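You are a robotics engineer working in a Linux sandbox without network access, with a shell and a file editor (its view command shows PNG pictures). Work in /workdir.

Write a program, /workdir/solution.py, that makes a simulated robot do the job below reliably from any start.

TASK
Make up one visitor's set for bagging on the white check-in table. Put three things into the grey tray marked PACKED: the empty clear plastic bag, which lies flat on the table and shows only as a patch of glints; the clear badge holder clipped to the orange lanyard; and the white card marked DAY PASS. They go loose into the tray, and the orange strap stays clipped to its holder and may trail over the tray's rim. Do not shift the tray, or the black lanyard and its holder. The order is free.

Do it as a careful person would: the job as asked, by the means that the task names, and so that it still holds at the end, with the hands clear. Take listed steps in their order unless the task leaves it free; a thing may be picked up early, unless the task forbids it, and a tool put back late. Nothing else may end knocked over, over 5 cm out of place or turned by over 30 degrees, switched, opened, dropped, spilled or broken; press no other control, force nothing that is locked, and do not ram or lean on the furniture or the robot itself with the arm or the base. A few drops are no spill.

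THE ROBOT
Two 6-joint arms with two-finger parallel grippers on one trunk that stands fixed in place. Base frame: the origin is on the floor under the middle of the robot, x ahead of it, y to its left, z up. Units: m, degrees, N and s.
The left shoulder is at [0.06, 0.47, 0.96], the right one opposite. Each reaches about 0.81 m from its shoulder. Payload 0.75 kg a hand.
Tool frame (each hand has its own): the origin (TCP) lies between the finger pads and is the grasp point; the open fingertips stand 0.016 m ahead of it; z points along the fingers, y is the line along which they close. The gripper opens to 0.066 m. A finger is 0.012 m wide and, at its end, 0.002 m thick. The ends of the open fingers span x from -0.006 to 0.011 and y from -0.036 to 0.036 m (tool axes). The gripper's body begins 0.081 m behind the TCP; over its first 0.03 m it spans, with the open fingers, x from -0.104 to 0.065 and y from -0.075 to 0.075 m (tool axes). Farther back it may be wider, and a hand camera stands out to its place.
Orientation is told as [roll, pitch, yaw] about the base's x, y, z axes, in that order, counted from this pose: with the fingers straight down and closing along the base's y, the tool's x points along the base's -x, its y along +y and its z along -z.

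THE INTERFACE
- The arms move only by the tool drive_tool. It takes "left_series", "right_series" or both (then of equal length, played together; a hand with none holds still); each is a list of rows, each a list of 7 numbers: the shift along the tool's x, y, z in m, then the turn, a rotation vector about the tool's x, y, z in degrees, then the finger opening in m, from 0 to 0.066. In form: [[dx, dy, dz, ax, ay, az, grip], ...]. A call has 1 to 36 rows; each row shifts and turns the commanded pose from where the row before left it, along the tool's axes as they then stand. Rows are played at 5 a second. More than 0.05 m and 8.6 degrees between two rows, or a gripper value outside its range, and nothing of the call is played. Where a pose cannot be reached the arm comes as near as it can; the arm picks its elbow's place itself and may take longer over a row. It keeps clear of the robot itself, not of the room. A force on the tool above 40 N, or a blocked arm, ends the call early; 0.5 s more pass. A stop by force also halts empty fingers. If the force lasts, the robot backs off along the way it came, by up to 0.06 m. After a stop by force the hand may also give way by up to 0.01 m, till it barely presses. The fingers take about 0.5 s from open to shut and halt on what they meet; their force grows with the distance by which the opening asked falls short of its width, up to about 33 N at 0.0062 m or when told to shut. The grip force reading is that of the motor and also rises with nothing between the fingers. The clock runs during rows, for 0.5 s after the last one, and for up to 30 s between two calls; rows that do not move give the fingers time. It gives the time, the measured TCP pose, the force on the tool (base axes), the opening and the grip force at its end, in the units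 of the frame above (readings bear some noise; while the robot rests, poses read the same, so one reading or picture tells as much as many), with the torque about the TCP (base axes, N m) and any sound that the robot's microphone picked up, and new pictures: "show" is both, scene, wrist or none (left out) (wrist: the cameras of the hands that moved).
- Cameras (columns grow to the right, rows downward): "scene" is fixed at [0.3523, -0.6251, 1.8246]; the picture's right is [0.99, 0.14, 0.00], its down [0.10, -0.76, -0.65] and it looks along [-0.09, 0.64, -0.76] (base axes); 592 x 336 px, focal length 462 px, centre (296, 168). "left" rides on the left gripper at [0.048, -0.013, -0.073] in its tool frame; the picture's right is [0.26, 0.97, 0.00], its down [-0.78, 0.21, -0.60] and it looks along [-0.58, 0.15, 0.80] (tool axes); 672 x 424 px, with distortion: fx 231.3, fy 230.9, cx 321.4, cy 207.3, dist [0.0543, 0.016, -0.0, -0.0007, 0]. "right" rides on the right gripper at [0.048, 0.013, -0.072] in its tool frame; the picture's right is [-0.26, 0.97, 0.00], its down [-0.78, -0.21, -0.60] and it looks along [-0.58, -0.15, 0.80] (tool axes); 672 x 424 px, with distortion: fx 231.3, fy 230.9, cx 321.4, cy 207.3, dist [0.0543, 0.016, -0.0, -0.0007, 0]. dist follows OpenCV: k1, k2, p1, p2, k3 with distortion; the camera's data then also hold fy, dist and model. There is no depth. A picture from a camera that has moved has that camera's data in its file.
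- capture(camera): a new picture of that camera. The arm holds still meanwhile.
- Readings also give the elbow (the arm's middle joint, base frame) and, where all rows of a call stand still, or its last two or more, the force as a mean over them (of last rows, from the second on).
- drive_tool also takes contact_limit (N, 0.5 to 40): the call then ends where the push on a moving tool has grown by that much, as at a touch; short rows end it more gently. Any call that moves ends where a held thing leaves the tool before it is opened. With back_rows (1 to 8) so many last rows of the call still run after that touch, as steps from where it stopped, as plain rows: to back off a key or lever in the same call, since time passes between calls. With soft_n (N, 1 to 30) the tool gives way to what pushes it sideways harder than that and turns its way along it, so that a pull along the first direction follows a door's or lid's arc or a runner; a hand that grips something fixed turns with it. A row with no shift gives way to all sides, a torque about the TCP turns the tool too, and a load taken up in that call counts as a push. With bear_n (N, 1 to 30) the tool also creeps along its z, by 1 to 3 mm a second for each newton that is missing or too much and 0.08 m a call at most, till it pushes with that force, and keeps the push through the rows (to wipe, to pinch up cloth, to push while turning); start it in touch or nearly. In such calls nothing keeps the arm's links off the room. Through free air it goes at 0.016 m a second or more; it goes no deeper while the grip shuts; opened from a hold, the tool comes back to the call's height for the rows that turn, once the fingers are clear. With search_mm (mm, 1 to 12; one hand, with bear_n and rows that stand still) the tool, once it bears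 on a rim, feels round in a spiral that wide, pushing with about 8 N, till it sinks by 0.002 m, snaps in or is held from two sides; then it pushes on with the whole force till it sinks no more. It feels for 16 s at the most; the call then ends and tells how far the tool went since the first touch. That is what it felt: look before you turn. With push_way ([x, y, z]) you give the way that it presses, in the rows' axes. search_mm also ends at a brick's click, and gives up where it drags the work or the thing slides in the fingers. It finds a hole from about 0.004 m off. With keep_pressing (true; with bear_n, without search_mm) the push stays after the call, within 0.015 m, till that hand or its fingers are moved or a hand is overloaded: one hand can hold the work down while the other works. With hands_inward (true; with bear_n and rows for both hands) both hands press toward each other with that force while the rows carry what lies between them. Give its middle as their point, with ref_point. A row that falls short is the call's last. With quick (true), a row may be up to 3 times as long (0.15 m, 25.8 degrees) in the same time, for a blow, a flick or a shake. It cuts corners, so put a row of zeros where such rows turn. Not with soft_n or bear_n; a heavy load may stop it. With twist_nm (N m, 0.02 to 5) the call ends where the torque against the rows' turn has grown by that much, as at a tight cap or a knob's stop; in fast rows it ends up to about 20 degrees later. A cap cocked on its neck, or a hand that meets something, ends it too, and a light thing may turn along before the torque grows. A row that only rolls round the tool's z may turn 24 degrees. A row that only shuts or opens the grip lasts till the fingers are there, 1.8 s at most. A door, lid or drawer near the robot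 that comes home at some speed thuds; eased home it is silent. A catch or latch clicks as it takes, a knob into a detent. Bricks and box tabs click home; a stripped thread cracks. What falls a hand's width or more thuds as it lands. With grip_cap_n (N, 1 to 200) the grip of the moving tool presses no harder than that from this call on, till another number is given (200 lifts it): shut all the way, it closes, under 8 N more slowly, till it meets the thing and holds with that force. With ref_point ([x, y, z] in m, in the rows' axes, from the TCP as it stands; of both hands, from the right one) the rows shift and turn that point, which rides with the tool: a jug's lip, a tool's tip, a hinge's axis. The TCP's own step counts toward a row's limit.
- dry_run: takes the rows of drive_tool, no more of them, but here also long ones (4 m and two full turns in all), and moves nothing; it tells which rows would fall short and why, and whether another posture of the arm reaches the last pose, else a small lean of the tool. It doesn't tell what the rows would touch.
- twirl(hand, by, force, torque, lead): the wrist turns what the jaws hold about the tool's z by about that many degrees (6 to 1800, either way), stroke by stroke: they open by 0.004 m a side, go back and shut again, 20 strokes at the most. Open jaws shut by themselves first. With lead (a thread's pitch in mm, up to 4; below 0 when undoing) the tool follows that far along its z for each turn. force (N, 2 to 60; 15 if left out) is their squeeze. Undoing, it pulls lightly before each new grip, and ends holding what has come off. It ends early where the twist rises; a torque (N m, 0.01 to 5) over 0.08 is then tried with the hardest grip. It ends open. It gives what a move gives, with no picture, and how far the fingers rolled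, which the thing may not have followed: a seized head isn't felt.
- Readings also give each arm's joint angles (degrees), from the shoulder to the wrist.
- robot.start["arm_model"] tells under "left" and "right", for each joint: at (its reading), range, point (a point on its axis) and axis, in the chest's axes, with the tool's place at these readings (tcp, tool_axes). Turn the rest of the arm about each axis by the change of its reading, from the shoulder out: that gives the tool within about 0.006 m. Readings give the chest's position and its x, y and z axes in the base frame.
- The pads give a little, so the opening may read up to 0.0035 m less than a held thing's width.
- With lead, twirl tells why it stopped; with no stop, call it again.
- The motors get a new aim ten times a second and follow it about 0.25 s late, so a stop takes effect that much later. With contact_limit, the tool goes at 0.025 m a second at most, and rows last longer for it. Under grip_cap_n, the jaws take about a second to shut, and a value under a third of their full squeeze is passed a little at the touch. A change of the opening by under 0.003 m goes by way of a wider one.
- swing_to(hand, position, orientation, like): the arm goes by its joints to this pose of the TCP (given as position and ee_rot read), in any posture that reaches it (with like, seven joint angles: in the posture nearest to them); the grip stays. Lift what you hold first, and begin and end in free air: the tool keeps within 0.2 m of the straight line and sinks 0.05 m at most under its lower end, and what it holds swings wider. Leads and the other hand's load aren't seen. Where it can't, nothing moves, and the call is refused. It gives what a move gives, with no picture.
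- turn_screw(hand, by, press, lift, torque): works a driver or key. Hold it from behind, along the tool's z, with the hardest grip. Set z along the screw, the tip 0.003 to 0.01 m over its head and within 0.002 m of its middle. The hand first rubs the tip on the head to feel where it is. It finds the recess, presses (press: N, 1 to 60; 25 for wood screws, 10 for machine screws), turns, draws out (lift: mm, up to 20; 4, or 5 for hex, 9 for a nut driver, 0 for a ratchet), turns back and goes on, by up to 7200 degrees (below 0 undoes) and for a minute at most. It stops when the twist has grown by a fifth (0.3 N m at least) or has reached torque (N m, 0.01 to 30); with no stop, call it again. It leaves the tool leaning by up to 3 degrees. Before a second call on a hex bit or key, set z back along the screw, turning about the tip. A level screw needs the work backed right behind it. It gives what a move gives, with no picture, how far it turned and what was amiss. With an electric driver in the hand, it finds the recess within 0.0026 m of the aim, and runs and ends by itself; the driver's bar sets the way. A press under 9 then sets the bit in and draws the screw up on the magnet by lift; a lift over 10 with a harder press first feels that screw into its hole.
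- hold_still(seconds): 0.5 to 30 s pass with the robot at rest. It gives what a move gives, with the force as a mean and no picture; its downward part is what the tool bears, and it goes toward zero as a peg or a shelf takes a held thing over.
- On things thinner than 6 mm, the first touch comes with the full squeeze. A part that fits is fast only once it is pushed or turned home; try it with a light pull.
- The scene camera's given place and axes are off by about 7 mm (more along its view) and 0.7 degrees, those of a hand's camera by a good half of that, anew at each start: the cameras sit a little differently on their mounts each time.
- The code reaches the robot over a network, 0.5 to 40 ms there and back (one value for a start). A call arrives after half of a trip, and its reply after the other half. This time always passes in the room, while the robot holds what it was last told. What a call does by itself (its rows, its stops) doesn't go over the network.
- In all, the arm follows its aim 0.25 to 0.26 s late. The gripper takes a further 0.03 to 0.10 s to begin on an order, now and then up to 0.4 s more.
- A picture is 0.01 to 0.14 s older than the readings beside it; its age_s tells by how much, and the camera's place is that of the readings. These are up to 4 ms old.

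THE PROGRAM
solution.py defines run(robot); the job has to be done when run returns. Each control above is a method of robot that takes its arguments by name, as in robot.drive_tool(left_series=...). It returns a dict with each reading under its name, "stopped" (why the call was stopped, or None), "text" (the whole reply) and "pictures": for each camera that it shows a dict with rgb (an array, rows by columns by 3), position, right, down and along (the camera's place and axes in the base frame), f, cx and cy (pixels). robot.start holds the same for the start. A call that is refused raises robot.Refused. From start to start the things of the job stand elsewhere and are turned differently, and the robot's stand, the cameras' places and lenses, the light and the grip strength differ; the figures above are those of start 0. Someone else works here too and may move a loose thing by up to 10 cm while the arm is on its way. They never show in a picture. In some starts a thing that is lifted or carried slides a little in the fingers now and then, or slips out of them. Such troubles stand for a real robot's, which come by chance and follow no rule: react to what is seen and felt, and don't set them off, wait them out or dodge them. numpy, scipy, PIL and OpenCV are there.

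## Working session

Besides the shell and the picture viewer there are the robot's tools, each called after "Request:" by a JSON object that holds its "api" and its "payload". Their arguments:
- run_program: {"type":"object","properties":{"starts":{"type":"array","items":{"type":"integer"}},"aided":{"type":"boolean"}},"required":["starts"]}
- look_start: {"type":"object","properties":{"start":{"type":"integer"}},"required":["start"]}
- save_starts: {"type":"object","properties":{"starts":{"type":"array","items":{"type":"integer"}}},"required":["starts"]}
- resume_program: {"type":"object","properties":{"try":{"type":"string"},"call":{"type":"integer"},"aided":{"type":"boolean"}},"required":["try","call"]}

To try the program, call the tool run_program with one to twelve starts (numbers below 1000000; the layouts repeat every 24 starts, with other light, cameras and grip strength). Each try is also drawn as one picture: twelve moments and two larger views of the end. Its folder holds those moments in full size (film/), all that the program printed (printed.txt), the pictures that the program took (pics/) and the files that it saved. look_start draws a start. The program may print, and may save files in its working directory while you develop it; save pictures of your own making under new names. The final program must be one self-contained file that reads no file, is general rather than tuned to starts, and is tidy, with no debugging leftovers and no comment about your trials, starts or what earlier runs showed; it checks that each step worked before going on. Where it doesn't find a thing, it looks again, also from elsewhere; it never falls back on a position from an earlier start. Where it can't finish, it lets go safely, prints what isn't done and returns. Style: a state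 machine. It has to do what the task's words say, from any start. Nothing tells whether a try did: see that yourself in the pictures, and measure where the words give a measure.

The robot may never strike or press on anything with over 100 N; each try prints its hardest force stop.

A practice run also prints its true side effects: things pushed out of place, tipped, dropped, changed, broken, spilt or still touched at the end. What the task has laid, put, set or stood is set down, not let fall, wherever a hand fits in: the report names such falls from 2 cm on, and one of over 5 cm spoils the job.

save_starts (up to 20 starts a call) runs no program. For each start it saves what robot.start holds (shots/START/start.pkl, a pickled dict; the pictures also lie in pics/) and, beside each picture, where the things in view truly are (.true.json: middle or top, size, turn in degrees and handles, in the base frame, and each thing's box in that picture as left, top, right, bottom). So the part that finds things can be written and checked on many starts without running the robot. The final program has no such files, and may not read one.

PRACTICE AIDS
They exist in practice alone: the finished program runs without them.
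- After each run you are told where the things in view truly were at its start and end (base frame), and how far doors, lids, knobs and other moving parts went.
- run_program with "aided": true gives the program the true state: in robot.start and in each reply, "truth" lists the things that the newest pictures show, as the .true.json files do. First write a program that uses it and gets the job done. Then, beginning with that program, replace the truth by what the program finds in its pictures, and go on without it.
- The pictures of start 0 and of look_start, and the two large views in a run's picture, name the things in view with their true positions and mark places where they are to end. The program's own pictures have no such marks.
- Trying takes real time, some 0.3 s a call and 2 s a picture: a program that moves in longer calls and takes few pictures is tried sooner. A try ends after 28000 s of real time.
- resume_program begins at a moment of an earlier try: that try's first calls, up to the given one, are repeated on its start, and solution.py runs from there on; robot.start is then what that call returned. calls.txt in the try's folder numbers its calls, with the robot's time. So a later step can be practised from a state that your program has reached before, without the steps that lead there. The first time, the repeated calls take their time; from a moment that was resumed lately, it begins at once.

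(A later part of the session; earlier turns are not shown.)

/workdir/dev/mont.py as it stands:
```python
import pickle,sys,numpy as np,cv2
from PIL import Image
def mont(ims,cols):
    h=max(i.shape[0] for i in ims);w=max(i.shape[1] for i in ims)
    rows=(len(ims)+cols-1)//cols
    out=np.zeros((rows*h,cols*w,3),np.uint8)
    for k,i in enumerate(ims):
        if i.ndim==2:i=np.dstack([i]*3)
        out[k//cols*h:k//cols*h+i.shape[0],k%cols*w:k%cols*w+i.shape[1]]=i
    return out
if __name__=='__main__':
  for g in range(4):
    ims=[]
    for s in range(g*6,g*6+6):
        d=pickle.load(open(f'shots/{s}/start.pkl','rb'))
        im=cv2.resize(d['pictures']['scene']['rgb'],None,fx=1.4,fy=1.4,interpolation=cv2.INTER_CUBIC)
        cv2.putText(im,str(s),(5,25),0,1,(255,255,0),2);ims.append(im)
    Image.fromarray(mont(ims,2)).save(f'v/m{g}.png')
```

```bash
cd /workdir && cat src/p4.py
```

```text
# ---------------------------------------------------------------- the robot

class Trouble(Exception):
    """A step could not be planned, ended early or did not have its effect."""


class Rig:
    """The robot's controls, its newest readings and the estimate that its pictures feed."""

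    def __init__(self, robot):
        self.robot, self.world = robot, World(robot.start)
        self.readings = {}
        self.note(robot.start)

    def note(self, reply):
        self.readings.update({hand: read_arm(reply, hand) for hand in HANDS if hand + "_position" in reply})
        return reply

    def call(self, control, **arguments):
        try:
            return self.note(getattr(self.robot, control)(**arguments))
        except self.robot.Refused as refusal:
            raise Trouble(f"{control} was refused: {refusal}") from refusal

    def look(self, camera):
        shot = Shot(camera, self.call("capture", camera=camera)["pictures"][camera], self.readings)
        self.world.mask_robot(shot)
        if camera in HANDS:
            self.world.loosen(camera)
        return shot


class Arm:
    """One arm. Poses given to it and by it are true ones, as far as the estimate knows."""

    LEAST_BEND = np.array([-180, -180, 48, -180, 18, -180]) * DEG
    LAG = np.array([[-0.007, -0.007, -0.009], [0.007, 0.007, 0.02]])

    def __init__(self, rig, hand):
        self.rig, self.world, self.hand = rig, rig.world, hand
        self.side = 1 if hand == "left" else -1
        self.kinematics = rig.world.kinematics[hand]
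        self.aim = self.reading.tool
        self.opening = FULLY_OPEN
        self.empty_squeeze = None
        self.load = np.zeros((0, 3))

    @property
    def reading(self):
        return self.rig.readings[self.hand]

    @property
    def tool(self):
        return self.world.tool(self.hand, self.reading)

    @property
    def goal(self):
        """The commanded pose, which the soft joints follow only roughly."""
        return self.world.correction(self.hand, self.reading.joints) @ self.aim

    def toward(self, point):
        return bearing(point - self.kinematics.shoulder)

    def posture(self, target):
        """The joint readings that put the tool at target, or None."""
        seed = np.array([self.toward(apply(target, [0, 0, -0.2])), 0.2, 1.9, 0, 1.2, 0])
        joints = self.kinematics.solve(target, seed)
        if joints is None:
            return None
        if joints[4] < 0:
            joints = joints * [1, 1, 1, 1, -1, 1] + [0, 0, 0, np.pi, 0, np.pi]
        return wrapped(joints) - self.world.part(self.hand + " joints")

    def reaches(self, *targets):
        low = np.maximum(self.kinematics.low + 5 * DEG, self.LEAST_BEND)
        high = self.kinematics.high - np.array([5, 5, 14, 5, 5, 5]) * DEG
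        return all(joints is not None and np.all((low < joints) & (joints < high))
                   for joints in map(self.posture, targets))

    def first_reachable(self, choices):
        """The first of several lists of poses that the arm reaches throughout."""
        for poses in choices:
            if self.reaches(*poses):
                return poses
        raise Trouble(f"out of the {self.hand} arm's reach")

    def play(self, rows, **options):
        for first in range(0, len(rows), 36):
            reply = self.rig.call("drive_tool", **{self.hand + "_series": rows[first:first + 36]}, **options)
            if reply["stopped"] or "out of reach" in reply["text"]:
                self.aim = self.reading.tool
                raise Trouble(reply["stopped"] or "the arm fell short")

    def move(self, *targets, stride=0.04, openings=None, **options):
        """Go through the targets in straight lines, by stride a row at most."""
        rows = []
        for target, opening in zip(targets, openings or itertools.repeat(self.opening)):
            joints = self.posture(target)
            joints = self.reading.joints if joints is None else joints
            rows += self.rows(inverse(self.world.correction(self.hand, joints)) @ target, stride, opening)
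        self.play(rows + self.rows(self.aim, stride, self.opening), **options)

    def rows(self, aim, stride, opening):
        way = inverse(self.aim) @ aim
        turn = rotation_vector(way[:3, :3]) / DEG
        count = int(max(np.linalg.norm(way[:3, 3]) / stride, np.linalg.norm(turn) / min(8, 600 * stride))) + 1
        self.aim, self.opening = aim, opening
        return [np.r_[way[:3, 3] @ rotation(turn * DEG * row / count) / count, turn / count, opening].tolist()
                for row in range(count)]

    def nudge(self, shift, stride=0.006, **options):
        """Move on by a shift, so that the joints' present lag or push is kept."""
        self.move(shifted(self.goal, shift), stride=stride, **options)

    def close_in(self, target, **options):
        """Make good what still lies between the tool and a target close by."""
        self.nudge(target[:3, 3] - self.tool[:3, 3], **options)

    def travel(self, target, opening=None, margin=0.025):
        """Swing to target through free air, rising first as far as the hand and its load need."""
        opening = self.opening if opening is None else opening
        points = np.vstack([hand_points(max(opening, self.opening)), self.load])
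        offsets = self.world.part(self.hand + " joints")
        for level in self.world.height + np.arange(0.02, 0.27, 0.02):
            ends = [shifted(end, max(level - end[2, 3], 0) * UP) for end in (self.goal, target)]
            start, end = map(self.posture, ends)
            if start is None or end is None:
                break
            parts = np.linspace(0, 1, int(np.abs(end - start).max() / (15 * DEG)) + 2)[1:-1]
            way = [ends[0], *(self.kinematics.chain(start + part * (end - start) + offsets)[0] for part in parts), ends[1]]
            passed = [blend(a, b, part) for a, b in zip(way, way[1:]) for part in (0.25, 0.5, 0.75, 1)]
            if all(self.world.clearance(apply(frame, points)) > margin for frame in passed):
                self.move(*way, target, openings=[opening] * (len(way) + 1))
                return self.trim_aim()
        raise Trouble(f"no free way for the {self.hand} arm")

    def trim_aim(self):
        """In free air the command lies no farther from the tool than the joints can lag."""
        tool = self.reading.tool
        turn = np.clip(rotation_vector(tool[:3, :3].T @ self.aim[:3, :3]), -2.5 * DEG, 2.5 * DEG)
        trace("lag", (self.aim[:3, 3] - tool[:3, 3]) * 1000, turn / DEG)
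        self.aim = pose(tool[:3, 3] + np.clip(self.aim[:3, 3] - tool[:3, 3], *self.LAG), tool[:3, :3] @ rotation(turn))

    def touch_down(self, target):
        """Lower the fingertips at target until the table holds them up."""
        self.move(shifted(target, 0.03 * UP), stride=0.02)
        self.move(shifted(target, 0.012 * UP), stride=0.006)
        self.close_in(target, stride=0.004)
        for _ in range(6):
            before = self.tool[2, 3]
            self.nudge(-0.004 * UP)
            if before - self.tool[2, 3] < 0.0015 and self.tool[2, 3] < target[2, 3] + 0.012:
                return
        raise Trouble("the table was not felt where it should be")

    def grip(self, *openings):
        self.play([row for opening in openings for row in self.rows(self.aim, 1, opening)])

    def gauge_grip(self):
        """Learn how hard the empty fingers squeeze."""
        self.grip(0.0, 0.0)
        self.empty_squeeze = self.reading.squeeze

    def holds(self):
        """Whether something is between the shut fingers; a brief slackening doesn't count."""
        for _ in range(3 if self.opening == 0 and self.empty_squeeze else 0):
            if self.reading.width > 0.0007 or self.reading.squeeze > 1.09 * self.empty_squeeze:
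                return True
            self.rig.call("hold_still", seconds=0.5)
        return False

    def view(self, point, distance=0.22, turn=0.0):
        """Look at a point from above with the hand's camera, past the fingertips."""
        toward = self.toward(point)
        sight = LENS + distance * np.array([-np.sin(14 * DEG), 0, np.cos(14 * DEG)])
        leaning = (downward(toward + turn, lean, toward) for lean in np.arange(0, 66, 5) * DEG)
        frames = (pose(point - axes @ sight, axes) for axes in leaning)
        free = ([frame] for frame in frames if self.world.clearance(apply(frame, hand_points(FULLY_OPEN))) > 0.035)
        self.travel(*self.first_reachable(free), FULLY_OPEN)
        return self.rig.look(self.hand)

    def park(self):
        """Get out of the other arm's way, clear of the table."""
        place = self.kinematics.shoulder + [0.22, 0, 0.18]
        if np.linalg.norm(self.tool[:3, 3] - place) > 0.08:
            self.travel(pose(place, downward(0)), FULLY_OPEN)
```

```bash
cd /workdir && cat src/p5.py
```

```text
# ---------------------------------------------------------------- planning

def edge_pinch(arm, thing):
    """Poses to look at, line up with and pinch the overhang of a flat thing, or None."""
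    world, table = arm.world, arm.world.table()
    surface = apply(inverse(table), thing.surface(41))
    overhang = surface[surface[:, 0] < -0.014]
    if len(overhang) < 12:
        return None
    tips = apply(table, [-0.004, overhang[:, 1].mean(), 0.006])
    for turn in arm.side * np.array([0, 10, -10, 20, 30]) * DEG:
        direction = bearing(table[:, 0]) + turn
        axes = edgewise(direction, 12 * DEG, arm.side)
        pinch = pose(tips - TIP * axes[:, 2], axes)
        behind = shifted(pinch, (surface[:, 0].min() - 0.012) * heading(direction))
        poses = [shifted(behind, 0.07 * UP), behind, pinch]
        if world.tray_clearance(apply(pinch, hand_points(0.04))) > 0.012 and arm.reaches(*poses):
            return poses
    return None


def slide_shifts(arm, thing):
    """The shifts that take a flat thing past the tray to where it can be pinched at the edge."""
    world, table, tray = arm.world, arm.world.table(), arm.world.thing("tray")
    inset = world.inset(thing.centre)
    wanted = max(inset - world.inset(thing.corners()).min() - 0.034, 0.014 + 0.02 * inset)
    outward = min(wanted - inset, 0) * table[:3, 0]
    gap = min(tray.distance(thing.surface()).min() - 0.001, 0.015)
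    for aside in sorted(np.arange(-0.3, 0.3, 0.01), key=abs):
        along = aside * table[:3, 1]
        for shifts in ([outward + along], [along, outward], [outward, along]):
            stops = np.cumsum([np.zeros(3), *shifts], axis=0)
            swept = np.vstack([np.linspace(a, b, 12) for a, b in zip(stops, stops[1:])])
            gaps = tray.distance(thing.surface() + swept[:, None]).min(axis=1)
            if gaps.min() > gap and gaps[6:].min() > 0.012 and all(
                    edge_pinch(arm, thing.moved(stops[-1] + stray * table[:3, 1])) for stray in (0.01, -0.01)):
                return shifts
    raise Trouble("no way to slide it to the edge")


def press_poses(arm, point, opening, turns):
    """Poses above and on a point of the table, both fingertips level and as upright as can be."""
    toward = arm.toward(point)

    def choices():
        for lean, turn in itertools.product(np.arange(0, 51, 5) * DEG, turns):
            axes = downward(toward + turn, lean, toward + turn)
            down = pose(point - axes @ [0.006 if lean else 0, 0, TIP], axes)
            if arm.world.tray_clearance(apply(down, hand_points(opening))) > 0.01:
                yield shifted(down, 0.07 * UP - 0.03 * axes[:, 2]), shifted(down, 0.03 * UP), down

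    above, _, down = arm.first_reachable(choices())
    return above, down


def laying_steps(arm, direction, spot):
    """Poses and openings that stand a pinched flat thing's far end on the tray's floor and let
    its near end down on the lower finger, as flatly as the rim allows; None if it doesn't."""
    reach = arm.load[:, 2].max()
    flat = edgewise(direction, 0, arm.side)
    foot = spot + flat @ ([0, 0, reach] - arm.load.mean(axis=0))

    def step(slope, dip, slack):
        opening = min(slack + 0.028 * np.tan(dip - slope), 0.045)
        axes = edgewise(direction, dip, arm.side)
        pad = foot - reach * edgewise(direction, slope, arm.side)[:, 2]
        return pose(pad + arm.side * axes[:, 1] * opening / 2, axes), opening

    def is_free(frame, opening):
        return arm.world.tray_clearance(apply(frame, hand_points(opening))) > 0.014

    dips = np.arange(30, 76, 3) * DEG
    first = next((dip for dip in dips if is_free(*step(dip, dip, 0.008))), None)
    if first is None:
        return None
    steps = [step(first, first, 0.0)]
    for slope in np.linspace(first, min(np.arcsin(min(0.034 / reach, 1)), first), 4):
        lowered = (step(slope, dip, 0.008) for dip in dips[dips >= first])
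        steps.append(next((choice for choice in lowered if is_free(*choice)), None))
    return steps if all(steps) else None


# ---------------------------------------------------------------- the job

class State(enum.Enum):
    SURVEY = "survey"
    CHOOSE = "choose"
    SEARCH = "search"
    INSPECT = "inspect"
    SLIDE = "slide"
    PINCH_FLAT = "pinch_flat"
    LAY_FLAT = "lay_flat"
    PINCH_BAG = "pinch_bag"
    LAY_BAG = "lay_bag"
    CONFIRM = "confirm"
    RECOVER = "recover"
    FINISH = "finish"
    DONE = "done"


class Job:
    """The state machine. Each state is a method that returns the next state."""

    LABELS = {"card": "day pass", "bag": "plastic bag", "holder": "orange lanyard's badge holder"}

    def __init__(self, robot):
        self.rig = Rig(robot)
        self.world = self.rig.world
        self.arms = {hand: Arm(self.rig, hand) for hand in HANDS}
        self.arm = self.arms["left"]
        self.surveyed = False
        self.waiting, self.packed = list(self.LABELS), set()
        self.name = self.thing = None
        self.looks = self.troubles = 0

    def run(self):
        state = State.SURVEY
        while state is not State.DONE:
            trace("state", state, self)
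            try:
                state = getattr(self, state.value)()
            except Trouble as trouble:
                print(f"{state.value} ({self.LABELS.get(self.name, 'table')}): {trouble}")
                self.troubles += 1
                state = State.RECOVER if self.troubles < 12 else State.FINISH

    def use(self, hand):
        """Change to this hand. A hand that is new to the job first measures the tray and its grip."""
        for other in self.arms.values():
            if other.hand != hand:
                other.park()
        self.arm = self.arms[hand]
        if self.arm.empty_squeeze is None:
            if not any([self.view_tray(turn)[1] for turn in (-45 * DEG, 45 * DEG)]):
                self.surveyed = False
                raise Trouble("the tray is not where it was seen")
            self.arm.gauge_grip()

    def hand_for(self, point):
        return "left" if point[1] > self.world.thing("tray").centre[1] else "right"

    def survey(self):
        """Find the table's edge and the tray, and learn how the cameras sit."""
        shots = [self.rig.look(camera) for camera in ("scene", *HANDS)]
        for shot in shots[1:]:
            self.world.follow(shot, "fingers")
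        if not all(any(find(self.world, shot) for shot in shots) for find in (find_edge, find_tray)):
            raise Trouble("the table's edge or the tray is not in sight")
        for name in THICKNESS:
            find_on_table(self.world, shots[0], name, WORKSPACE, 0.48)
        for shot in shots[1:]:
            self.world.follow(shot, "edge")
        self.surveyed = True
        return State.SEARCH if self.name else State.CHOOSE

    def view_tray(self, turn):
        """Look into the tray. Returns the picture and whether the tray's rim was found in it."""
        shot = self.arm.view(self.world.thing("tray").centre, 0.27, turn)
        return shot, self.world.follow(shot, "tray")

    def choose(self):
        if not self.waiting:
            return State.FINISH
        self.name, self.thing = self.waiting.pop(0), None
        self.looks = self.troubles = 0
        return State.SEARCH

    def search_shots(self):
        """Pictures to search in, each with the middle and radius of its stretch of table."""
        scene = self.rig.look("scene")
        yield scene, WORKSPACE, 0.48
        places = strap_places(self.world, scene) if self.name == "holder" else []
        places += [self.thing.centre] if self.thing else []
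        sweep = [[inset, side * aside, 0] for side in (1, -1)
                 for inset, aside in ((0.3, 0.22), (0.17, 0.25), (0.05, 0.25), (0.35, 0.03))]
        for place in places + list(apply(self.world.table(), sweep)):
            self.use(self.hand_for(place))
            yield self.arm.view(place, 0.28), place, 0.3
        self.arm.park()
        yield self.rig.look("scene"), WORKSPACE, 0.55

    def search(self):
        """Find the thing anywhere on the table."""
        for shot, near, radius in self.search_shots():
            found = find_on_table(self.world, shot, self.name, near, radius)
            if found:
                self.thing = found
                return State.INSPECT
        self.troubles += 3
        raise Trouble("it is not in sight")

    def inspect(self):
        """Look at the thing from close by and decide how to take it."""
        self.looks += 1
        if self.looks > 16:
            return State.CHOOSE
        near = self.thing.centre
        self.use(self.hand_for(near))
        for turn in self.arm.side * np.array([30, -20]) * DEG:
            shot = self.arm.view(near, 0.24, turn)
            found = find_on_table(self.world, shot, self.name, near, 0.22)
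            if found:
                break
        else:
            return State.SEARCH
        self.thing = found
        if np.linalg.norm(found.centre - near) > 0.035:
            return State.INSPECT
        self.world.follow(shot, "tray")
        if self.name == "bag":
            return State.PINCH_BAG
        if not self.world.follow(shot, "edge"):
            on_edge = found.centre - self.world.inset(found.centre) * self.world.table()[:3, 0]
            shot = self.arm.view(on_edge + [0, self.arm.side * 0.03, 0], 0.25, -self.arm.toward(on_edge))
            self.world.follow(shot, self.name)
            if not (self.world.follow(shot, "edge") or find_edge(self.world, shot)):
                raise Trouble("the table's edge is not in sight")
        self.thing = self.world.thing(self.name)
        return State.PINCH_FLAT if edge_pinch(self.arm, self.thing) else State.SLIDE

    def is_in_place(self, tolerance):
        """Look whether the flat thing still lies where it was seen."""
        shot = self.rig.look(self.arm.hand)
        self.world.follow(shot, "tray")
        seen = self.world.follow(shot, self.name, self.world.part(self.name), 0.014)
        before, self.thing = self.thing, self.world.thing(self.name)
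        return seen and np.linalg.norm(self.thing.centre - before.centre) < tolerance

    def slide(self):
        """Press the shut fingers on the flat thing and draw it until it overhangs the edge."""
        arm, thickness = self.arm, THICKNESS[self.name]
        turns = arm.side * np.array([20, 0, 45, -20, 70, -45]) * DEG
        above, down = press_poses(arm, self.thing.centre + thickness * UP, 0.0, turns)
        arm.travel(above, 0.0)
        arm.touch_down(down)
        self.world.touched(arm.hand, arm.reading, thickness)
        if self.is_in_place(0.015):
            start, shifts = arm.tool[:3, 3], slide_shifts(arm, self.thing)
            for shift in shifts:
                arm.nudge(shift, 0.01)
            arm.nudge((start + sum(shifts) - arm.tool[:3, 3]) * [1, 1, 0])
            self.thing = self.thing.moved((arm.tool[:3, 3] - start) * [1, 1, 0])
            self.world.forget(self.name)
        arm.move(pose(arm.tool[:3, 3] + 0.035 * UP, arm.goal[:3, :3]), stride=0.01)
        return State.INSPECT

    def pinch_flat(self):
        """Pinch the flat thing's overhang between a finger above and one below, and lift it."""
        arm = self.arm
        arm.travel(edge_pinch(arm, self.thing)[0], 0.04)
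        poses = self.is_in_place(0.015) and edge_pinch(arm, self.thing)
        if not poses:
            return State.INSPECT
        _, behind, pinch = poses
        arm.move(behind, stride=0.02)
        arm.move(blend(behind, pinch, 0.6), stride=0.008)
        arm.close_in(pinch)
        trace("snap", self.rig, arm.hand)
        arm.grip(0.0, 0.0)
        level = pose(arm.tool[:3, 3], edgewise(bearing(arm.tool[:, 2]), 0, arm.side))
        arm.load = apply(inverse(level), self.thing.surface()) * [1, 0, 1]
        self.world.forget(self.name)
        if not arm.holds():
            raise Trouble("the fingers shut on nothing")
        arm.nudge(0.04 * UP, 0.015)
        return State.LAY_FLAT

    def lay_flat(self):
        """Carry the flat thing to the middle of the tray and lay it down."""
        arm, tray = self.arm, self.world.thing("tray")
        far_or_left = heading(wrapped(tray.yaw - 45 * DEG, np.pi) + 45 * DEG)
        along, above = (-0.02, 0.005) if self.name == "card" else (0.025, 0.011)
        spot = tray.centre + along * far_or_left + (TRAY_FLOOR + above) * UP
        for turn in sorted(np.arange(-90, 91, 15) * DEG, key=abs):
            direction = bearing(arm.goal[:, 2]) - arm.side * 15 * DEG + turn
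            steps = laying_steps(arm, direction, spot - 0.012 * heading(direction))
            if steps:
                frames, openings = zip(*steps)
                above = shifted(frames[0], 0.05 * UP)
                withdrawn = shifted(frames[-1], 0.012 * UP - 0.02 * heading(direction))
                risen = shifted(withdrawn, 0.07 * UP)
                if arm.reaches(above, *frames, withdrawn, risen):
                    break
        else:
            raise Trouble("no way to lay it into the tray")
        arm.travel(above, margin=0.02)
        arm.move(shifted(frames[0], 0.015 * UP), stride=0.012)
        if not arm.holds():
            raise Trouble("it has slipped out of the fingers")
        arm.close_in(frames[0])
        trace("snap", self.rig, "scene")
        arm.load = arm.load[:0]
        arm.grip(openings[1])
        arm.move(*frames[2:], withdrawn, stride=0.006, openings=[*openings[2:], openings[-1]])
        arm.move(risen, stride=0.015)
        return State.CONFIRM

    def pinch_bag(self):
        """Set both fingertips on the bag, draw a fold up between them, and lift it."""
        arm = self.arm
        turns = np.roll([0, 15, -15, 30, -30], -self.troubles) * DEG
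        above, down = press_poses(arm, self.thing.centre, 0.05, turns)
        arm.travel(above, 0.05)
        arm.touch_down(down)
        arm.nudge(-0.003 * UP)
        self.world.touched(arm.hand, arm.reading, 0.002)
        trace("snap", self.rig, arm.hand)
        arm.grip(0.035, 0.02, 0.01, 0.0)
        arm.load = lattice([(-0.09, 0.09), (-0.06, 0.06), (0, TIP)], 12)
        arm.move(above, stride=0.015)
        if not arm.holds():
            raise Trouble("the fingers shut on nothing")
        return State.LAY_BAG

    def lay_bag(self):
        """Carry the bag to the middle of the tray, its fold along the tray, and set it down."""
        arm, tray = self.arm, self.world.thing("tray")
        toward = arm.toward(tray.centre)
        yaw = toward + wrapped(tray.yaw - toward, np.pi)
        leaning = (downward(yaw, lean, toward) for lean in np.arange(0, 51, 5) * DEG)
        lowered = (pose(tray.centre + (TRAY_FLOOR + 0.016) * UP - TIP * axes[:, 2], axes) for axes in leaning)
        above, down = arm.first_reachable([shifted(frame, 0.08 * UP), frame] for frame in lowered)
        arm.travel(above, margin=0.015)
        arm.move(shifted(down, 0.015 * UP), stride=0.015)
        if not arm.holds():
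            raise Trouble("it has slipped out of the fingers")
        arm.close_in(down)
        arm.load = arm.load[:0]
        arm.grip(0.03, 0.03)
        arm.move(above, stride=0.015)
        return State.CONFIRM

    def confirm(self):
        """See that the thing lies in the tray."""
        for turn in np.array([0, 50, -50]) * DEG:
            if find_in_tray(self.world, self.view_tray(turn)[0], self.name):
                self.packed.add(self.name)
                return State.CHOOSE
        return State.SEARCH

    def let_go(self):
        """Open the fingers and draw them back."""
        arm = self.arm
        arm.load = arm.load[:0]
        arm.grip(0.03)
        if arm.tool[2, 3] < self.world.height + 0.08:
            back = shifted(arm.goal, -0.04 * arm.goal[:3, 2])
            arm.move(back, shifted(back, 0.04 * UP), stride=0.015)

    def recover(self):
        """Get the hand free after a trouble, and take the job up where it then stands."""
        if len(self.arm.load) and self.arm.holds():
            self.arm.nudge(0.02 * UP)
            return State.LAY_BAG if self.name == "bag" else State.LAY_FLAT
        self.let_go()
        if not self.surveyed:
            return State.SURVEY
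        return State.CONFIRM if self.troubles < 8 else State.CHOOSE

    def finish(self):
        for arm in self.arms.values():
            try:
                arm.park()
            except Trouble as trouble:
                print(f"the {arm.hand} arm is not parked: {trouble}")
        for name, label in self.LABELS.items():
            print(f"The {label} is in the tray." if name in self.packed else f"NOT DONE: the {label} was not seen in the tray.")
        return State.DONE


def run(robot):
    Job(robot).run()
```

```bash
cd /workdir && cat dev/hook.py dev/lg.py dev/rp.py dev/sh.py dev/build.py
```

```text
# ---- DEV HOOK
import pickle as _pk, time as _time, traceback as _tb
np.set_printoptions(precision=1, suppress=True, linewidth=200)
_D = {'f': None, 'truth': {}, 'rec': [], 'fo': [], 'snap': SNAP}
_NM = {'card': 'day pass', 'tray': 'packed tray', 'holder': "orange lanyard's badge holder", 'bag': 'plastic bag'}
def _log(*a):
    if _D['f'] is None: _D['f'] = open(_D.get('path', 'log.txt'), 'w')
    print(*a, file=_D['f'], flush=True)
def _err(r, n):
    t = _D['truth'].get(_NM[n])
    if t is None or r is None: return None if r is None else ('at', np.round(r.centre[:2], 3).tolist(), round(r.yaw / DEG))
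    return np.r_[(r.centre - t['centre'])[:2] * 1000, wrapped(r.yaw / DEG - t.get('yaw', 166), 90)].round().astype(int).tolist()
def trace(kind, *a):
    if kind == 'state':
        j = a[1]; w = j.world
        _log('##', a[0].name, j.name, 'thing', _err(j.thing, j.name) if j.name else None, 'tray', _err(w.thing('tray'), 'tray'), 'edge %.4f %.1f h %.4f' % (w.part('edge')[0], w.part('edge')[1] / DEG, w.height), w.part(j.arm.hand + ' joints') / DEG)
    elif kind == 'follow':
        _D['fo'].append((len(_D['rec']),) + a); _D['share'] = (a[2], len(a[3]))
    elif kind == 'surprise': _log('      follow %s share %.2f n %d surprise %.1f' % (a[0], *_D['share'], a[1]))
    elif kind == 'snap':
        if _D['snap']: a[0].robot.snap(a[1])
    else: _log('     ', kind, *[round(float(x), 2) if isinstance(x, (float, np.floating)) else x for x in a])
class _Rec:
    def __init__(s, r):
        s.r, s.start, s.Refused = r, r.start, r.Refused; s.keep('start', {}, r.start)
    def snap(s, cam): s.keep('snap', {'camera': cam}, s.r.capture(camera=cam))
    def keep(s, name, kw, o):
        tr = o.get('truth') or []
        tr = tr.get('things', []) if isinstance(tr, dict) else tr
        for t in tr: _D['truth'][t['name']] = t
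        q = dict(o); q['pictures'] = {c: {k: v for k, v in p.items() if k != 'rgb'} for c, p in (o.get('pictures') or {}).items()}
        n = len(_D['rec']); _D['rec'].append((name, kw, q))
        if name in ('drive_tool', 'hold_still'):
            h = _D['h'] = 'left' if 'left_series' in kw else 'right' if 'right_series' in kw else _D['h']
            _log(f"  {n} {h[0]} {len(kw.get(h + '_series', []))}r t={o['clock']} p={o[h + '_position']} r={o[h + '_ee_rot']} F={o[h + '_ft_force']} w={o[h + '_width']} g={o[h + '_grasp_force']}", o['stopped'] or '')
            for l in o['text'].split('\n'):
                if not l.startswith(('left_', 'right_', 'chest', 'clock', 'left joints', 'right joints')): _log('   >>', l)
        else:
            _log(f'  {n} {name}', kw.get('camera', ''), *[(k, t['centre'], t.get('yaw'), t.get('tilt'), t.get('foot_top_z')) for k in ('card', 'holder', 'bag') for t in tr if t['name'] == _NM[k] and name == 'snap'])
        o = dict(o); o.pop('truth', None); return o
    def __getattr__(s, name):
        return lambda **kw: s.keep(name, kw, getattr(s.r, name)(**kw))
_run = run
def run(robot):
    try: _run(_Rec(robot))
    except Exception: _log(_tb.format_exc()); print('CRASH', _tb.format_exc()[-400:])
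    finally:
        _log('cpu', _time.process_time())
        if 'path' not in _D: _pk.dump(_D['rec'], open('rec.pkl', 'wb'))
"""compact log: python dev/lg.py RUN [level]  0: states+problems, 1: +vision, 2: all"""
import sys,glob,re
lv=int(sys.argv[2]) if sys.argv[2:] else 0
for d in sorted(glob.glob(f'/workdir/runs/{sys.argv[1]}')+glob.glob(f'/workdir/runs/{sys.argv[1]}_*')):
    out='=== '+d.split('/')[-1]
    for l in open(d+'/log.txt'):
        l=l.strip().replace(', ',' ')
        if l.startswith('##'):
            if not re.match('## (CHOOSE|SURVEY|SEARCH|CONFIRM)',l):out+='\n'+re.sub(r' +',' ',l[3:]).replace('thing ','')
            else: out+=' <'+l.split()[1][:4]+'>'
        elif ' snap ' in l:
            if 'scene' in l or lv>1: out+='\n   '+l
        elif ' capture ' in l: out+=' |'+l.replace(' capture ','')[:-3] if lv else ''
        elif l.startswith('follow'):
            t=l.split();out+=f' {t[1][0]}{t[3]}/{t[5]}'+(f's{t[7]}' if float(t[7])>5 else '') if lv else ''
        elif l.startswith('unmoved'): out+='u%d'%float(l.split()[1]) if lv and float(l.split()[1])>5 else ''
        elif re.match('(card|holder|tray|bag) ',l): out+=' '+l[0].upper()+l.split()[-1] if lv else ''
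        elif re.match(r'\d+ [lr] ',l): out+='\n   '+l if lv>1 or not re.search(r'g=[-\d.]+$',l) else ''
        elif l.startswith('lag'): out+=' '+l if lv>2 else ''
        else: out+='\n'+l
    print(out,'\n',open(d+'/printed.txt').read().replace(' is in the tray.\n',' ok;'))
"""replay: python dev/rp.py RUN [names of follows to draw] ; uses recorded replies"""
import sys,glob,pickle,os
sys.path.insert(0,'/workdir/dev')
from mont import mont
from PIL import Image
import numpy as np
def loadrec(run):
    d=sorted(glob.glob(f'/workdir/runs/{run}')+glob.glob(f'/workdir/runs/{run}_*'))[-1]
    R=pickle.load(open(d+'/rec.pkl','rb'));files=[f for f in sorted(glob.glob(d+'/pics/*.png')) if '/000_' not in f]
    for n,kw,o in R:
        for c,p in o['pictures'].items():
            f=f'{d}/pics/000_{c}.png' if n=='start' else files.pop(0);assert c in os.path.basename(f)
            p['rgb']=np.array(Image.open(f).convert('RGB'))
    return d,R
class End(BaseException):pass
class Fake:
    class Refused(Exception):pass
    def __init__(s,R):s.R=R;s.i=0;s.start=s.last=R[0][2]
    def capture(s,camera):
        while True:
            s.i+=1
            if s.i>=len(s.R):raise End
            n,kw,o=s.R[s.i]
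            if 'left_position' in o:s.last=o
            if n=='capture' and kw['camera']==camera:return {**s.last,**o}
    def drive_tool(s,**kw):
        while s.i+1<len(s.R) and s.R[s.i+1][0]=='snap':s.i+=1
        if s.i+1<len(s.R) and s.R[s.i+1][0] in('drive_tool','hold_still'):s.i+=1;s.last=s.R[s.i][2];return s.last
        return {**s.last,'stopped':None}
    hold_still=drive_tool
def env():
    G={}
    for i in range(1,6):exec(compile(open(f'/workdir/src/p{i}.py').read(),f'src/p{i}.py','exec'),G)
    exec(open('/workdir/dev/hook.py').read().replace('SNAP','False'),G);G['_D']['path']='/workdir/v/replay.txt';return G
def drawf(f,size=400):
    import cv2
    n,name,shot,share,spots,fit,prior=f
    allp=np.vstack([spots,fit,prior]);c=(allp.min(0)+allp.max(0))/2;r=max(np.ptp(allp,axis=0).max()/2+18,50);k=size/2/r
    M=np.array([[k,0,size/2-k*c[0]],[0,k,size/2-k*c[1]]]);im=cv2.warpAffine((255*(shot.rgb/255)**.75).astype(np.uint8),M,(size,size),flags=cv2.INTER_CUBIC)
    for P,col,rad in((prior,(0,100,255),1),(spots,(255,0,0),2),(fit,(0,255,0),1)):
        for p in P@M[:,:2].T+M[:,2]:cv2.circle(im,tuple(np.round(p).astype(int).tolist()),rad,col,-1)
    cv2.putText(im,f'{n} {name} {shot.name} {share:.2f}',(4,14),0,.5,(255,255,0),1);return im
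def replay(run):
    d,R=loadrec(run);G=env()
    try:G['run'](Fake(R))
    except End:print('END')
    return G
if __name__=='__main__':
    G=replay(sys.argv[1])
    if sys.argv[2:]:Image.fromarray(mont([drawf(f) for f in G['_D']['fo'] if f[1] in sys.argv[2:]][:16],4)).save('/workdir/v/a.png')
"""python dev/sh.py RUN COLS SCALE callnumbers..."""
import sys;sys.path.insert(0,'/workdir/dev')
from rp import *
import cv2
ims=[];sc=float(sys.argv[3]);d,R=loadrec(sys.argv[1])
for a in sys.argv[4:]:
    if not a.isdigit(): d,R=loadrec(a);continue
    for c,p in R[int(a)][2]['pictures'].items():
        im=cv2.resize(p['rgb'],None,fx=sc,fy=sc,interpolation=cv2.INTER_AREA if sc<1 else cv2.INTER_CUBIC);cv2.putText(im,f'{d.split("/")[-1]} {a} {c}',(4,14),0,0.45,(255,255,0),1);ims.append(im)
Image.fromarray(mont(ims,int(sys.argv[2]))).save('/workdir/v/a.png')
import sys,re
src=''.join(open(f'/workdir/src/p{i}.py').read() for i in range(1,6))
mode=sys.argv[1] if len(sys.argv)>1 else 'dev'
if mode=='final': src=re.sub(r'^ *trace\(.*\n','',src,flags=re.M)
else: src+=open('/workdir/dev/hook.py').read().replace('SNAP',str(mode=='snap'))+'\n'.join(sys.argv[2:])+'\n'
compile(src,'solution.py','exec');open('/workdir/solution.py','w').write(src);print(mode,src.count('\n'),'lines')
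```

```bash
cd /workdir && python dev/lg.py 010_start6 1 | cut -c1-220 | head -120
```

```text
=== 010_start6
0 start <SURV> |1sc |2l |3ri f0.90/27 f1.00/30s6.4 e0.89/119u12 T0.52 t0.98/45u28 C1.01 c1.00/80u34 H0.41 h0.90/37u15 e0.88/64 e0.91/33 <CHOO> <SEAR> |4sc C1.01 c1.00/80
INSPECT card [-8 0 0] tray [5 -3 0] edge 0.3398 0.2 h 0.9396 [ 0.5 0. -0. -0.1 -0.1 -5.3] |6l t1.00/29 |8l t1.00/30 |11l C0.93 c1.00/77s5.7 e0.97/36
SLIDE card [2 1 0] tray [4 2 -1] edge 0.3476 -0.8 h 0.9424 [-0.2 -0.6 0.5 -1.4 -0.6 -7.3] |17l c0.98/45
INSPECT card [5 0 0] tray [4 0 -1] edge 0.3495 -0.5 h 0.9431 [ 0.4 -0.7 0.5 -1.8 -0.6 -6.6] |22l C0.93 c1.00/78 e1.00/26
PINCH_FLAT card [2 1 -1] tray [3 0 0] edge 0.3497 -0.4 h 0.9428 [ 0.5 -0.7 0.6 -2. -0.7 -6.6] |24l c0.52/16
INSPECT card [2 1 -1] tray [3 0 0] edge 0.3497 -0.4 h 0.9428 [ 0.5 -0.7 0.6 -2. -0.7 -6.6] |26l C0.94 c1.00/79 e1.00/26
PINCH_FLAT card [2 1 -1] tray [3 0 0] edge 0.3497 -0.4 h 0.9428 [ 0.5 -0.7 0.6 -2.1 -0.7 -6.6] |28l c0.52/16
INSPECT card [2 1 -1] tray [3 0 0] edge 0.3497 -0.4 h 0.9428 [ 0.5 -0.7 0.6 -2.1 -0.7 -6.6] |30l C0.94 c1.00/78 e1.00/26
PINCH_FLAT card [2 1 -1] tray [3 0 0] edge 0.3496 -0.4 h 0.9427 [ 0.5 -0.7 0.6 -2.1 -0.7 -6.6] |32l
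INSPECT card [2 1 -1] tray [3 0 0] edge 0.3496 -0.4 h 0.9427 [ 0.5 -0.7 0.6 -2.1 -0.7 -6.6] |34l C0.94 c1.00/79 e1.00/26
PINCH_FLAT card [2 1 -1] tray [3 1 0] edge 0.3495 -0.4 h 0.9427 [ 0.5 -0.7 0.7 -2.1 -0.7 -6.5] |36l c0.48/15
INSPECT card [2 1 -1] tray [3 1 0] edge 0.3495 -0.4 h 0.9427 [ 0.5 -0.7 0.7 -2.1 -0.7 -6.5] |38l C0.94 c1.00/79 e1.00/26
PINCH_FLAT card [2 1 -1] tray [3 1 0] edge 0.3495 -0.4 h 0.9426 [ 0.5 -0.7 0.7 -2.1 -0.7 -6.5] |40l c0.51/20
INSPECT card [2 1 -1] tray [3 1 0] edge 0.3495 -0.4 h 0.9426 [ 0.5 -0.7 0.7 -2.1 -0.7 -6.5] |42l C0.95 c1.00/80 e1.00/26
PINCH_FLAT card [2 1 -1] tray [3 1 0] edge 0.3495 -0.4 h 0.9426 [ 0.5 -0.7 0.7 -2.1 -0.7 -6.5] |44l c0.51/20
INSPECT card [2 1 -1] tray [3 1 0] edge 0.3495 -0.4 h 0.9426 [ 0.5 -0.7 0.7 -2.1 -0.7 -6.5] |46l C0.93 c1.00/78 e1.00/26
PINCH_FLAT card [2 1 -1] tray [3 1 0] edge 0.3495 -0.4 h 0.9426 [ 0.5 -0.7 0.7 -2.1 -0.7 -6.4] |48l c0.52/16
INSPECT card [2 1 -1] tray [3 1 0] edge 0.3495 -0.4 h 0.9426 [ 0.5 -0.7 0.7 -2.1 -0.7 -6.4] |50l C0.95 c1.00/79 e1.00/26
PINCH_FLAT card [2 1 -1] tray [3 1 0] edge 0.3495 -0.4 h 0.9426 [ 0.5 -0.7 0.7 -2.1 -0.7 -6.5] |52l c0.51/20
INSPECT card [2 1 -1] tray [3 1 0] edge 0.3495 -0.4 h 0.9426 [ 0.5 -0.7 0.7 -2.1 -0.7 -6.5] |54l C0.95 c0.99/79 e1.00/26
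PINCH_FLAT card [2 1 -1] tray [3 1 0] edge 0.3495 -0.4 h 0.9426 [ 0.5 -0.7 0.7 -2.1 -0.7 -6.5] |56l c0.52/16
INSPECT card [2 1 -1] tray [3 1 0] edge 0.3495 -0.4 h 0.9426 [ 0.5 -0.7 0.7 -2.1 -0.7 -6.5] |58l C0.94 c1.00/78 e1.00/26
PINCH_FLAT card [2 1 -1] tray [3 1 0] edge 0.3495 -0.4 h 0.9425 [ 0.6 -0.7 0.7 -2.1 -0.7 -6.5] |60l c0.52/16
INSPECT card [2 1 -1] tray [3 1 0] edge 0.3495 -0.4 h 0.9425 [ 0.6 -0.7 0.7 -2.1 -0.7 -6.5] |62l C0.93 c1.00/78 e1.00/26
PINCH_FLAT card [2 1 -1] tray [3 1 0] edge 0.3495 -0.4 h 0.9425 [ 0.6 -0.7 0.7 -2.1 -0.6 -6.5] |64l c0.53/17
INSPECT card [2 1 -1] tray [3 1 0] edge 0.3495 -0.4 h 0.9425 [ 0.6 -0.7 0.7 -2.1 -0.6 -6.5] |66l C0.95 c1.00/79 e1.00/26
PINCH_FLAT card [2 1 -1] tray [3 1 0] edge 0.3495 -0.4 h 0.9425 [ 0.5 -0.7 0.7 -2.1 -0.7 -6.4] |68l c0.53/17
INSPECT card [2 1 -1] tray [3 1 0] edge 0.3495 -0.4 h 0.9425 [ 0.5 -0.7 0.7 -2.1 -0.7 -6.4] |70l C0.93 c1.00/78 e1.00/26
PINCH_FLAT card [2 1 -1] tray [3 1 0] edge 0.3495 -0.4 h 0.9425 [ 0.5 -0.7 0.7 -2.1 -0.7 -6.4] |72l
INSPECT card [2 1 -1] tray [3 1 0] edge 0.3495 -0.4 h 0.9425 [ 0.5 -0.7 0.7 -2.1 -0.7 -6.4] |74l C0.95 c1.00/78 e1.00/26
PINCH_FLAT card [2 1 -1] tray [3 1 0] edge 0.3495 -0.4 h 0.9425 [ 0.6 -0.7 0.7 -2.1 -0.7 -6.5] |76l c0.52/16
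INSPECT card [2 1 -1] tray [3 1 0] edge 0.3495 -0.4 h 0.9425 [ 0.6 -0.7 0.7 -2.1 -0.7 -6.5] |78l C0.93 c1.00/78 e1.00/26
PINCH_FLAT card [2 1 -1] tray [3 1 0] edge 0.3495 -0.4 h 0.9425 [ 0.5 -0.7 0.7 -2.1 -0.7 -6.4] |80l c0.52/16
INSPECT card [2 1 -1] tray [3 1 0] edge 0.3495 -0.4 h 0.9425 [ 0.5 -0.7 0.7 -2.1 -0.7 -6.4] <CHOO> <SEAR> |81sc B42
INSPECT bag [6 -2 -1] tray [3 1 0] edge 0.3495 -0.4 h 0.9425 [ 0.5 -0.7 0.7 -2.1 -0.7 -6.4] |83l B57
PINCH_BAG bag [2 10 5] tray [3 1 0] edge 0.3495 -0.4 h 0.9425 [ 0.5 -0.7 0.7 -2.1 -0.7 -6.4]
LAY_BAG bag [14 -1 5] tray [3 0 0] edge 0.3499 -0.4 h 0.9422 [ 0.6 -0.4 0.5 -2.2 -0.6 -6.5] <CONF> |99l t0.96/27 B46 <CHOO> <SEAR> |100sc H0.33 |103ri t0.98/46 |105ri t1.00/40u6 |108ri H0.57 h0.96/51
INSPECT holder [3 1 -1] tray [7 6 -1] edge 0.3518 -0.4 h 0.9428 [-1.7 -0.5 -0. 4.1 -0.4 -3.4] |110ri H0.59 h1.00/51 e1.00/25
PINCH_FLAT holder [3 4 0] tray [7 7 0] edge 0.3529 -0.2 h 0.9425 [-2. -0.4 0.1 5. -0.7 -4. ] |112ri h0.94/33u6
LAY_FLAT holder [-1 2 0] tray [5 5 -1] edge 0.3510 -0.4 h 0.9426 [-2. -0.6 0.1 4.9 0.1 -3.8]
RECOVER holder [-1 2 0] tray [5 5 -1] edge 0.3510 -0.4 h 0.9426 [-2. -0.6 0.1 4.9 0.1 -3.8]
LAY_FLAT holder [-1 -1 -1] tray [5 5 -1] edge 0.3510 -0.4 h 0.9426 [-2. -0.6 0.1 4.9 0.1 -3.8]
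RECOVER holder [-1 -1 -1] tray [5 5 -1] edge 0.3510 -0.4 h 0.9426 [-2. -0.6 0.1 4.9 0.1 -3.8]
LAY_FLAT holder [-2 -2 0] tray [5 5 -1] edge 0.3510 -0.4 h 0.9426 [-2. -0.6 0.1 4.9 0.1 -3.8]
RECOVER holder [-2 -2 0] tray [5 5 -1] edge 0.3510 -0.4 h 0.9426 [-2. -0.6 0.1 4.9 0.1 -3.8]
LAY_FLAT holder [-3 -5 0] tray [5 5 -1] edge 0.3510 -0.4 h 0.9426 [-2. -0.6 0.1 4.9 0.1 -3.8]
RECOVER holder [-3 -5 0] tray [5 5 -1] edge 0.3510 -0.4 h 0.9426 [-2. -0.6 0.1 4.9 0.1 -3.8]
LAY_FLAT holder [-3 -5 0] tray [5 5 -1] edge 0.3510 -0.4 h 0.9426 [-2. -0.6 0.1 4.9 0.1 -3.8]
RECOVER holder [-3 -5 0] tray [5 5 -1] edge 0.3510 -0.4 h 0.9426 [-2. -0.6 0.1 4.9 0.1 -3.8]
LAY_FLAT holder [-4 -7 0] tray [5 5 -1] edge 0.3510 -0.4 h 0.9426 [-2. -0.6 0.1 4.9 0.1 -3.8]
RECOVER holder [-4 -7 0] tray [5 5 -1] edge 0.3510 -0.4 h 0.9426 [-2. -0.6 0.1 4.9 0.1 -3.8]
LAY_FLAT holder [-5 -9 0] tray [5 5 -1] edge 0.3510 -0.4 h 0.9426 [-2. -0.6 0.1 4.9 0.1 -3.8]
RECOVER holder [-5 -9 0] tray [5 5 -1] edge 0.3510 -0.4 h 0.9426 [-2. -0.6 0.1 4.9 0.1 -3.8]
LAY_FLAT holder [-7 -9 0] tray [5 5 -1] edge 0.3510 -0.4 h 0.9426 [-2. -0.6 0.1 4.9 0.1 -3.8]
RECOVER holder [-7 -9 0] tray [5 5 -1] edge 0.3510 -0.4 h 0.9426 [-2. -0.6 0.1 4.9 0.1 -3.8]
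LAY_FLAT holder [-8 -11 1] tray [5 5 -1] edge 0.3510 -0.4 h 0.9426 [-2. -0.6 0.1 4.9 0.1 -3.8]
RECOVER holder [-8 -11 1] tray [5 5 -1] edge 0.3510 -0.4 h 0.9426 [-2. -0.6 0.1 4.9 0.1 -3.8]
LAY_FLAT holder [-9 -12 1] tray [5 5 -1] edge 0.3510 -0.4 h 0.9426 [-2. -0.6 0.1 4.9 0.1 -3.8]
RECOVER holder [-9 -12 1] tray [5 5 -1] edge 0.3510 -0.4 h 0.9426 [-2. -0.6 0.1 4.9 0.1 -3.8]
LAY_FLAT holder [-10 -14 1] tray [5 5 -1] edge 0.3510 -0.4 h 0.9426 [-2. -0.6 0.1 4.9 0.1 -3.8]
RECOVER holder [-10 -14 1] tray [5 5 -1] edge 0.3510 -0.4 h 0.9426 [-2. -0.6 0.1 4.9 0.1 -3.8]
LAY_FLAT holder [-12 -12 1] tray [5 5 -1] edge 0.3510 -0.4 h 0.9426 [-2. -0.6 0.1 4.9 0.1 -3.8]
FINISH holder [-12 -12 1] tray [5 5 -1] edge 0.3510 -0.4 h 0.9426 [-2. -0.6 0.1 4.9 0.1 -3.8]
>> heard: thud
cpu 11.668541949 
 lay_flat (orange lanyard's badge holder): no way to lay it into the tray
lay_flat (orange lanyard's badge holder): no way to lay it into the tray
lay_flat (orange lanyard's badge holder): no way to lay it into the tray
lay_flat (orange lanyard's badge holder): no way to lay it into the tray
lay_flat (orange lanyard's badge holder): no way to lay it into the tray
lay_flat (orange lanyard's badge holder): no way to lay it into the tray
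lay_flat (orange lanyard's badge holder): no way to lay it into the tray
lay_flat (orange lanyard's badge holder): no way to lay it into the tray
lay_flat (orange lanyard's badge holder): no way to lay it into the tray
lay_flat (orange lanyard's badge holder): no way to lay it into the tray
lay_flat (orange lanyard's badge holder): no way to lay it into the tray
lay_flat (orange lanyard's badge holder): no way to lay it into the tray
NOT DONE: the day pass was not seen in the tray.
The plastic bag ok;NOT DONE: the orange lanyard's badge holder was not seen in the tray.
```

```bash
cd /workdir && python dev/lg.py 010_start22 1 | cut -c1-200 | awk 'NR<9 || NR>34' ; python dev/lg.py 010_start5 1 | cut -c1-260; python dev/sh.py 010_start6 2 1 22 24 112 010_start22 24
```

```text
=== 010_start22
0 start <SURV> |1sc |2l |3ri f1.00/30 f1.00/30 e0.77/103 T0.6 t1.00/60u15 C0.59 c0.94/75u17 H0.56 h1.00/43u8 e0.74/36 <CHOO> <SEAR> |4sc C0.58 c0.96/77
INSPECT card [-46 -5 13] tray [-24 -7 -1] edge 0.2057 0.6 h 0.9392 [ 0.1 -0. 0.1 1.1 0.6 0.7] |6l t0.94/34s7.6 |8l t0.77/31s5.9u5 |11l C0.92 c1.00/80s38.4 |13l C0.93 c1.00/80s31.8 <SEAR> |14sc C0.58 c
INSPECT card [-51 -3 9] tray [-32 -5 2] edge 0.2012 1.3 h 0.9465 [ 0.3 0.7 0.6 4.6 -1.6 3.4] |16l C0.88 c1.00/78s31.3 |18l C0.93 c1.00/80s32.0 <SEAR> |19sc C0.58 c0.89/71
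INSPECT card [-51 -2 7] tray [-32 -5 2] edge 0.2012 1.3 h 0.9465 [ 0.3 0.7 0.6 4.6 -1.6 3.4] |21l C0.89 c1.00/78s32.3 |23l C0.94 c1.00/80s28.8u30
INSPECT card [-1 -22 2] tray [-32 -11 3] edge 0.2047 1.9 h 0.9391 [ 0.9 2.2 -0.7 4.2 -2.1 4.5] |25l C0.96 c1.00/80s11.1 t0.77/38s13.4u94 |27l c1.00/60u15 e1.00/54u409
SLIDE card [2 -17 0] tray [-29 -5 1] edge 0.2501 -0.4 h 0.9361 [ 0.1 2.5 -1.1 3.9 -1.4 1.4] |34l c1.00/49s6.6
INSPECT card [4 -15 0] tray [-32 -3 1] edge 0.2473 -0.6 h 0.9316 [ 0.1 2.4 -0.7 4.1 -1.2 1.3] |39l C0.99 c1.00/80 t1.00/32u17 e1.00/24u8
INSPECT holder [-5 12 1] tray [-12 14 0] edge 0.2559 0.3 h 0.9336 [-0.3 -0.2 0.8 4.9 -2.8 -2.4] |114ri H0.57 h0.96/51 t0.76/25 e1.00/30u25
PINCH_FLAT holder [-3 12 1] tray [-11 15 0] edge 0.2441 1.0 h 0.9343 [-0.1 -0.2 0.8 4.6 -2.8 -2.1] |116ri h0.86/31
LAY_FLAT holder [-4 11 1] tray [-11 15 0] edge 0.2445 0.8 h 0.9348 [ 0.6 -0.4 0.8 3.6 -2.6 -1.3]
   126 snap scene ('card' [0.262 0.236 0.94] -82.0 0 [0.94 0.94]) ('holder' [0.436 0.038 0.983] -165.0 39 [0.949 1.017]) ('bag' [0.398 0.06 0.964] None None None) <CONF> |131ri t0.80/35 H0.37 <CHOO>
FINISH holder [-144 -212 -7] tray [-10 15 1] edge 0.2445 0.9 h 0.9346 [ 0.6 -0.5 0.9 3.6 -2.7 -1.3]
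cpu 10.200588528 
 NOT DONE: the day pass was not seen in the tray.
The plastic bag ok;The orange lanyard's badge holder ok;
=== 010_start5
0 start <SURV> |1sc |2l |3ri f1.00/30s5.4 f1.00/30 e0.93/100u9 T0.55 t0.91/52u25 C0.63 c1.00/52u26 H0.46 h1.00/38u13 e1.00/94 e1.00/20 <CHOO> <SEAR> |4sc C0.62 c0.96/50
INSPECT card [6 -6 0] tray [6 -19 -2] edge 0.3051 -0.4 h 0.9409 [0.2 0. 0.2 2.6 1.3 2.7] |6l t0.37/24 |8l t0.97/32 |11l C0.9 c1.00/78 |13l c1.00/56 e1.00/60
SLIDE card [1 -16 -1] tray [-5 -19 1] edge 0.2974 -0.5 h 0.9407 [-1.2 -0.2 -0. 6.9 -0.1 2.2] |19l c0.97/31
INSPECT card [0 -13 0] tray [-6 -16 1] edge 0.2963 -0.5 h 0.9433 [-1.2 -0.4 -0.4 6.8 0.5 2.2] |24l C0.97 c1.00/80 e1.00/44
PINCH_FLAT card [-1 -14 -1] tray [-6 -16 1] edge 0.2965 -0.5 h 0.9433 [-1.2 -0.4 -0.5 6.8 0.5 2.2] |26l c1.00/60s7.3u9
LAY_FLAT card [-4 -13 0] tray [-6 -13 1] edge 0.2946 -0.5 h 0.9416 [-1.6 -0.1 -0.7 6.7 1.8 1.9]
   36 snap scene ('card' [0.427 0.016 0.987] 139.0 33 [0.948 1.027]) ('holder' [0.332 -0.18 0.942] 180.0 0 [0.94 0.943]) ('bag' [0.618 0.213 0.941] None None None) <CONF> |41l t1.00/43s10.0u11 C1.01 <CHOO> <SEAR> |42sc |44l B32
INSPECT bag [-7 -1 5] tray [-2 -11 0] edge 0.2942 -0.6 h 0.9438 [-1.8 -0.8 -0.5 6.6 1.7 1.7] |46l B66
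PINCH_BAG bag [-5 -3 0] tray [-2 -11 0] edge 0.2942 -0.6 h 0.9438 [-1.8 -0.8 -0.5 6.6 1.7 1.7]
LAY_BAG bag [6 -11 0] tray [-2 -10 0] edge 0.2939 -0.6 h 0.9441 [-1.9 -0.8 -0.4 6.6 1.9 1.6] <CONF> |62l t0.95/43s6.4u10 B30 <CHOO> <SEAR> |63sc H0.46 h1.00/38
INSPECT holder [-11 3 3] tray [0 -9 0] edge 0.2939 -0.6 h 0.9448 [-1.9 -1.1 -0.4 6.6 2. 1.5] |66ri t1.00/40 |68ri t1.00/40 |71ri H0.58 h0.96/51 t1.00/23 e1.00/54u31
PINCH_FLAT holder [4 -4 0] tray [5 -4 0] edge 0.3037 0.2 h 0.9452 [-0.1 -0.5 -0. -1.1 -0.2 4.4] |73ri h1.00/20
LAY_FLAT holder [3 -5 1] tray [4 -5 0] edge 0.3028 0.2 h 0.9448 [-0.2 -0.6 0.1 -1. -0. 4.4]
   83 snap scene ('card' [0.428 0.012 0.943] 144.0 0 [0.943 0.943]) ('holder' [0.421 0.069 0.984] -136.0 39 [0.949 1.018]) ('bag' [0.417 0.043 0.954] None None None) <CONF> |88ri t0.64/30 H0.45 <CHOO>
FINISH holder [-81 -248 41] tray [6 -4 0] edge 0.3032 0.1 h 0.9447 [-0.3 -0.6 0.2 -1. -0. 4.5]
cpu 5.284566446 
 The day pass ok;The plastic bag ok;The orange lanyard's badge holder ok;
```

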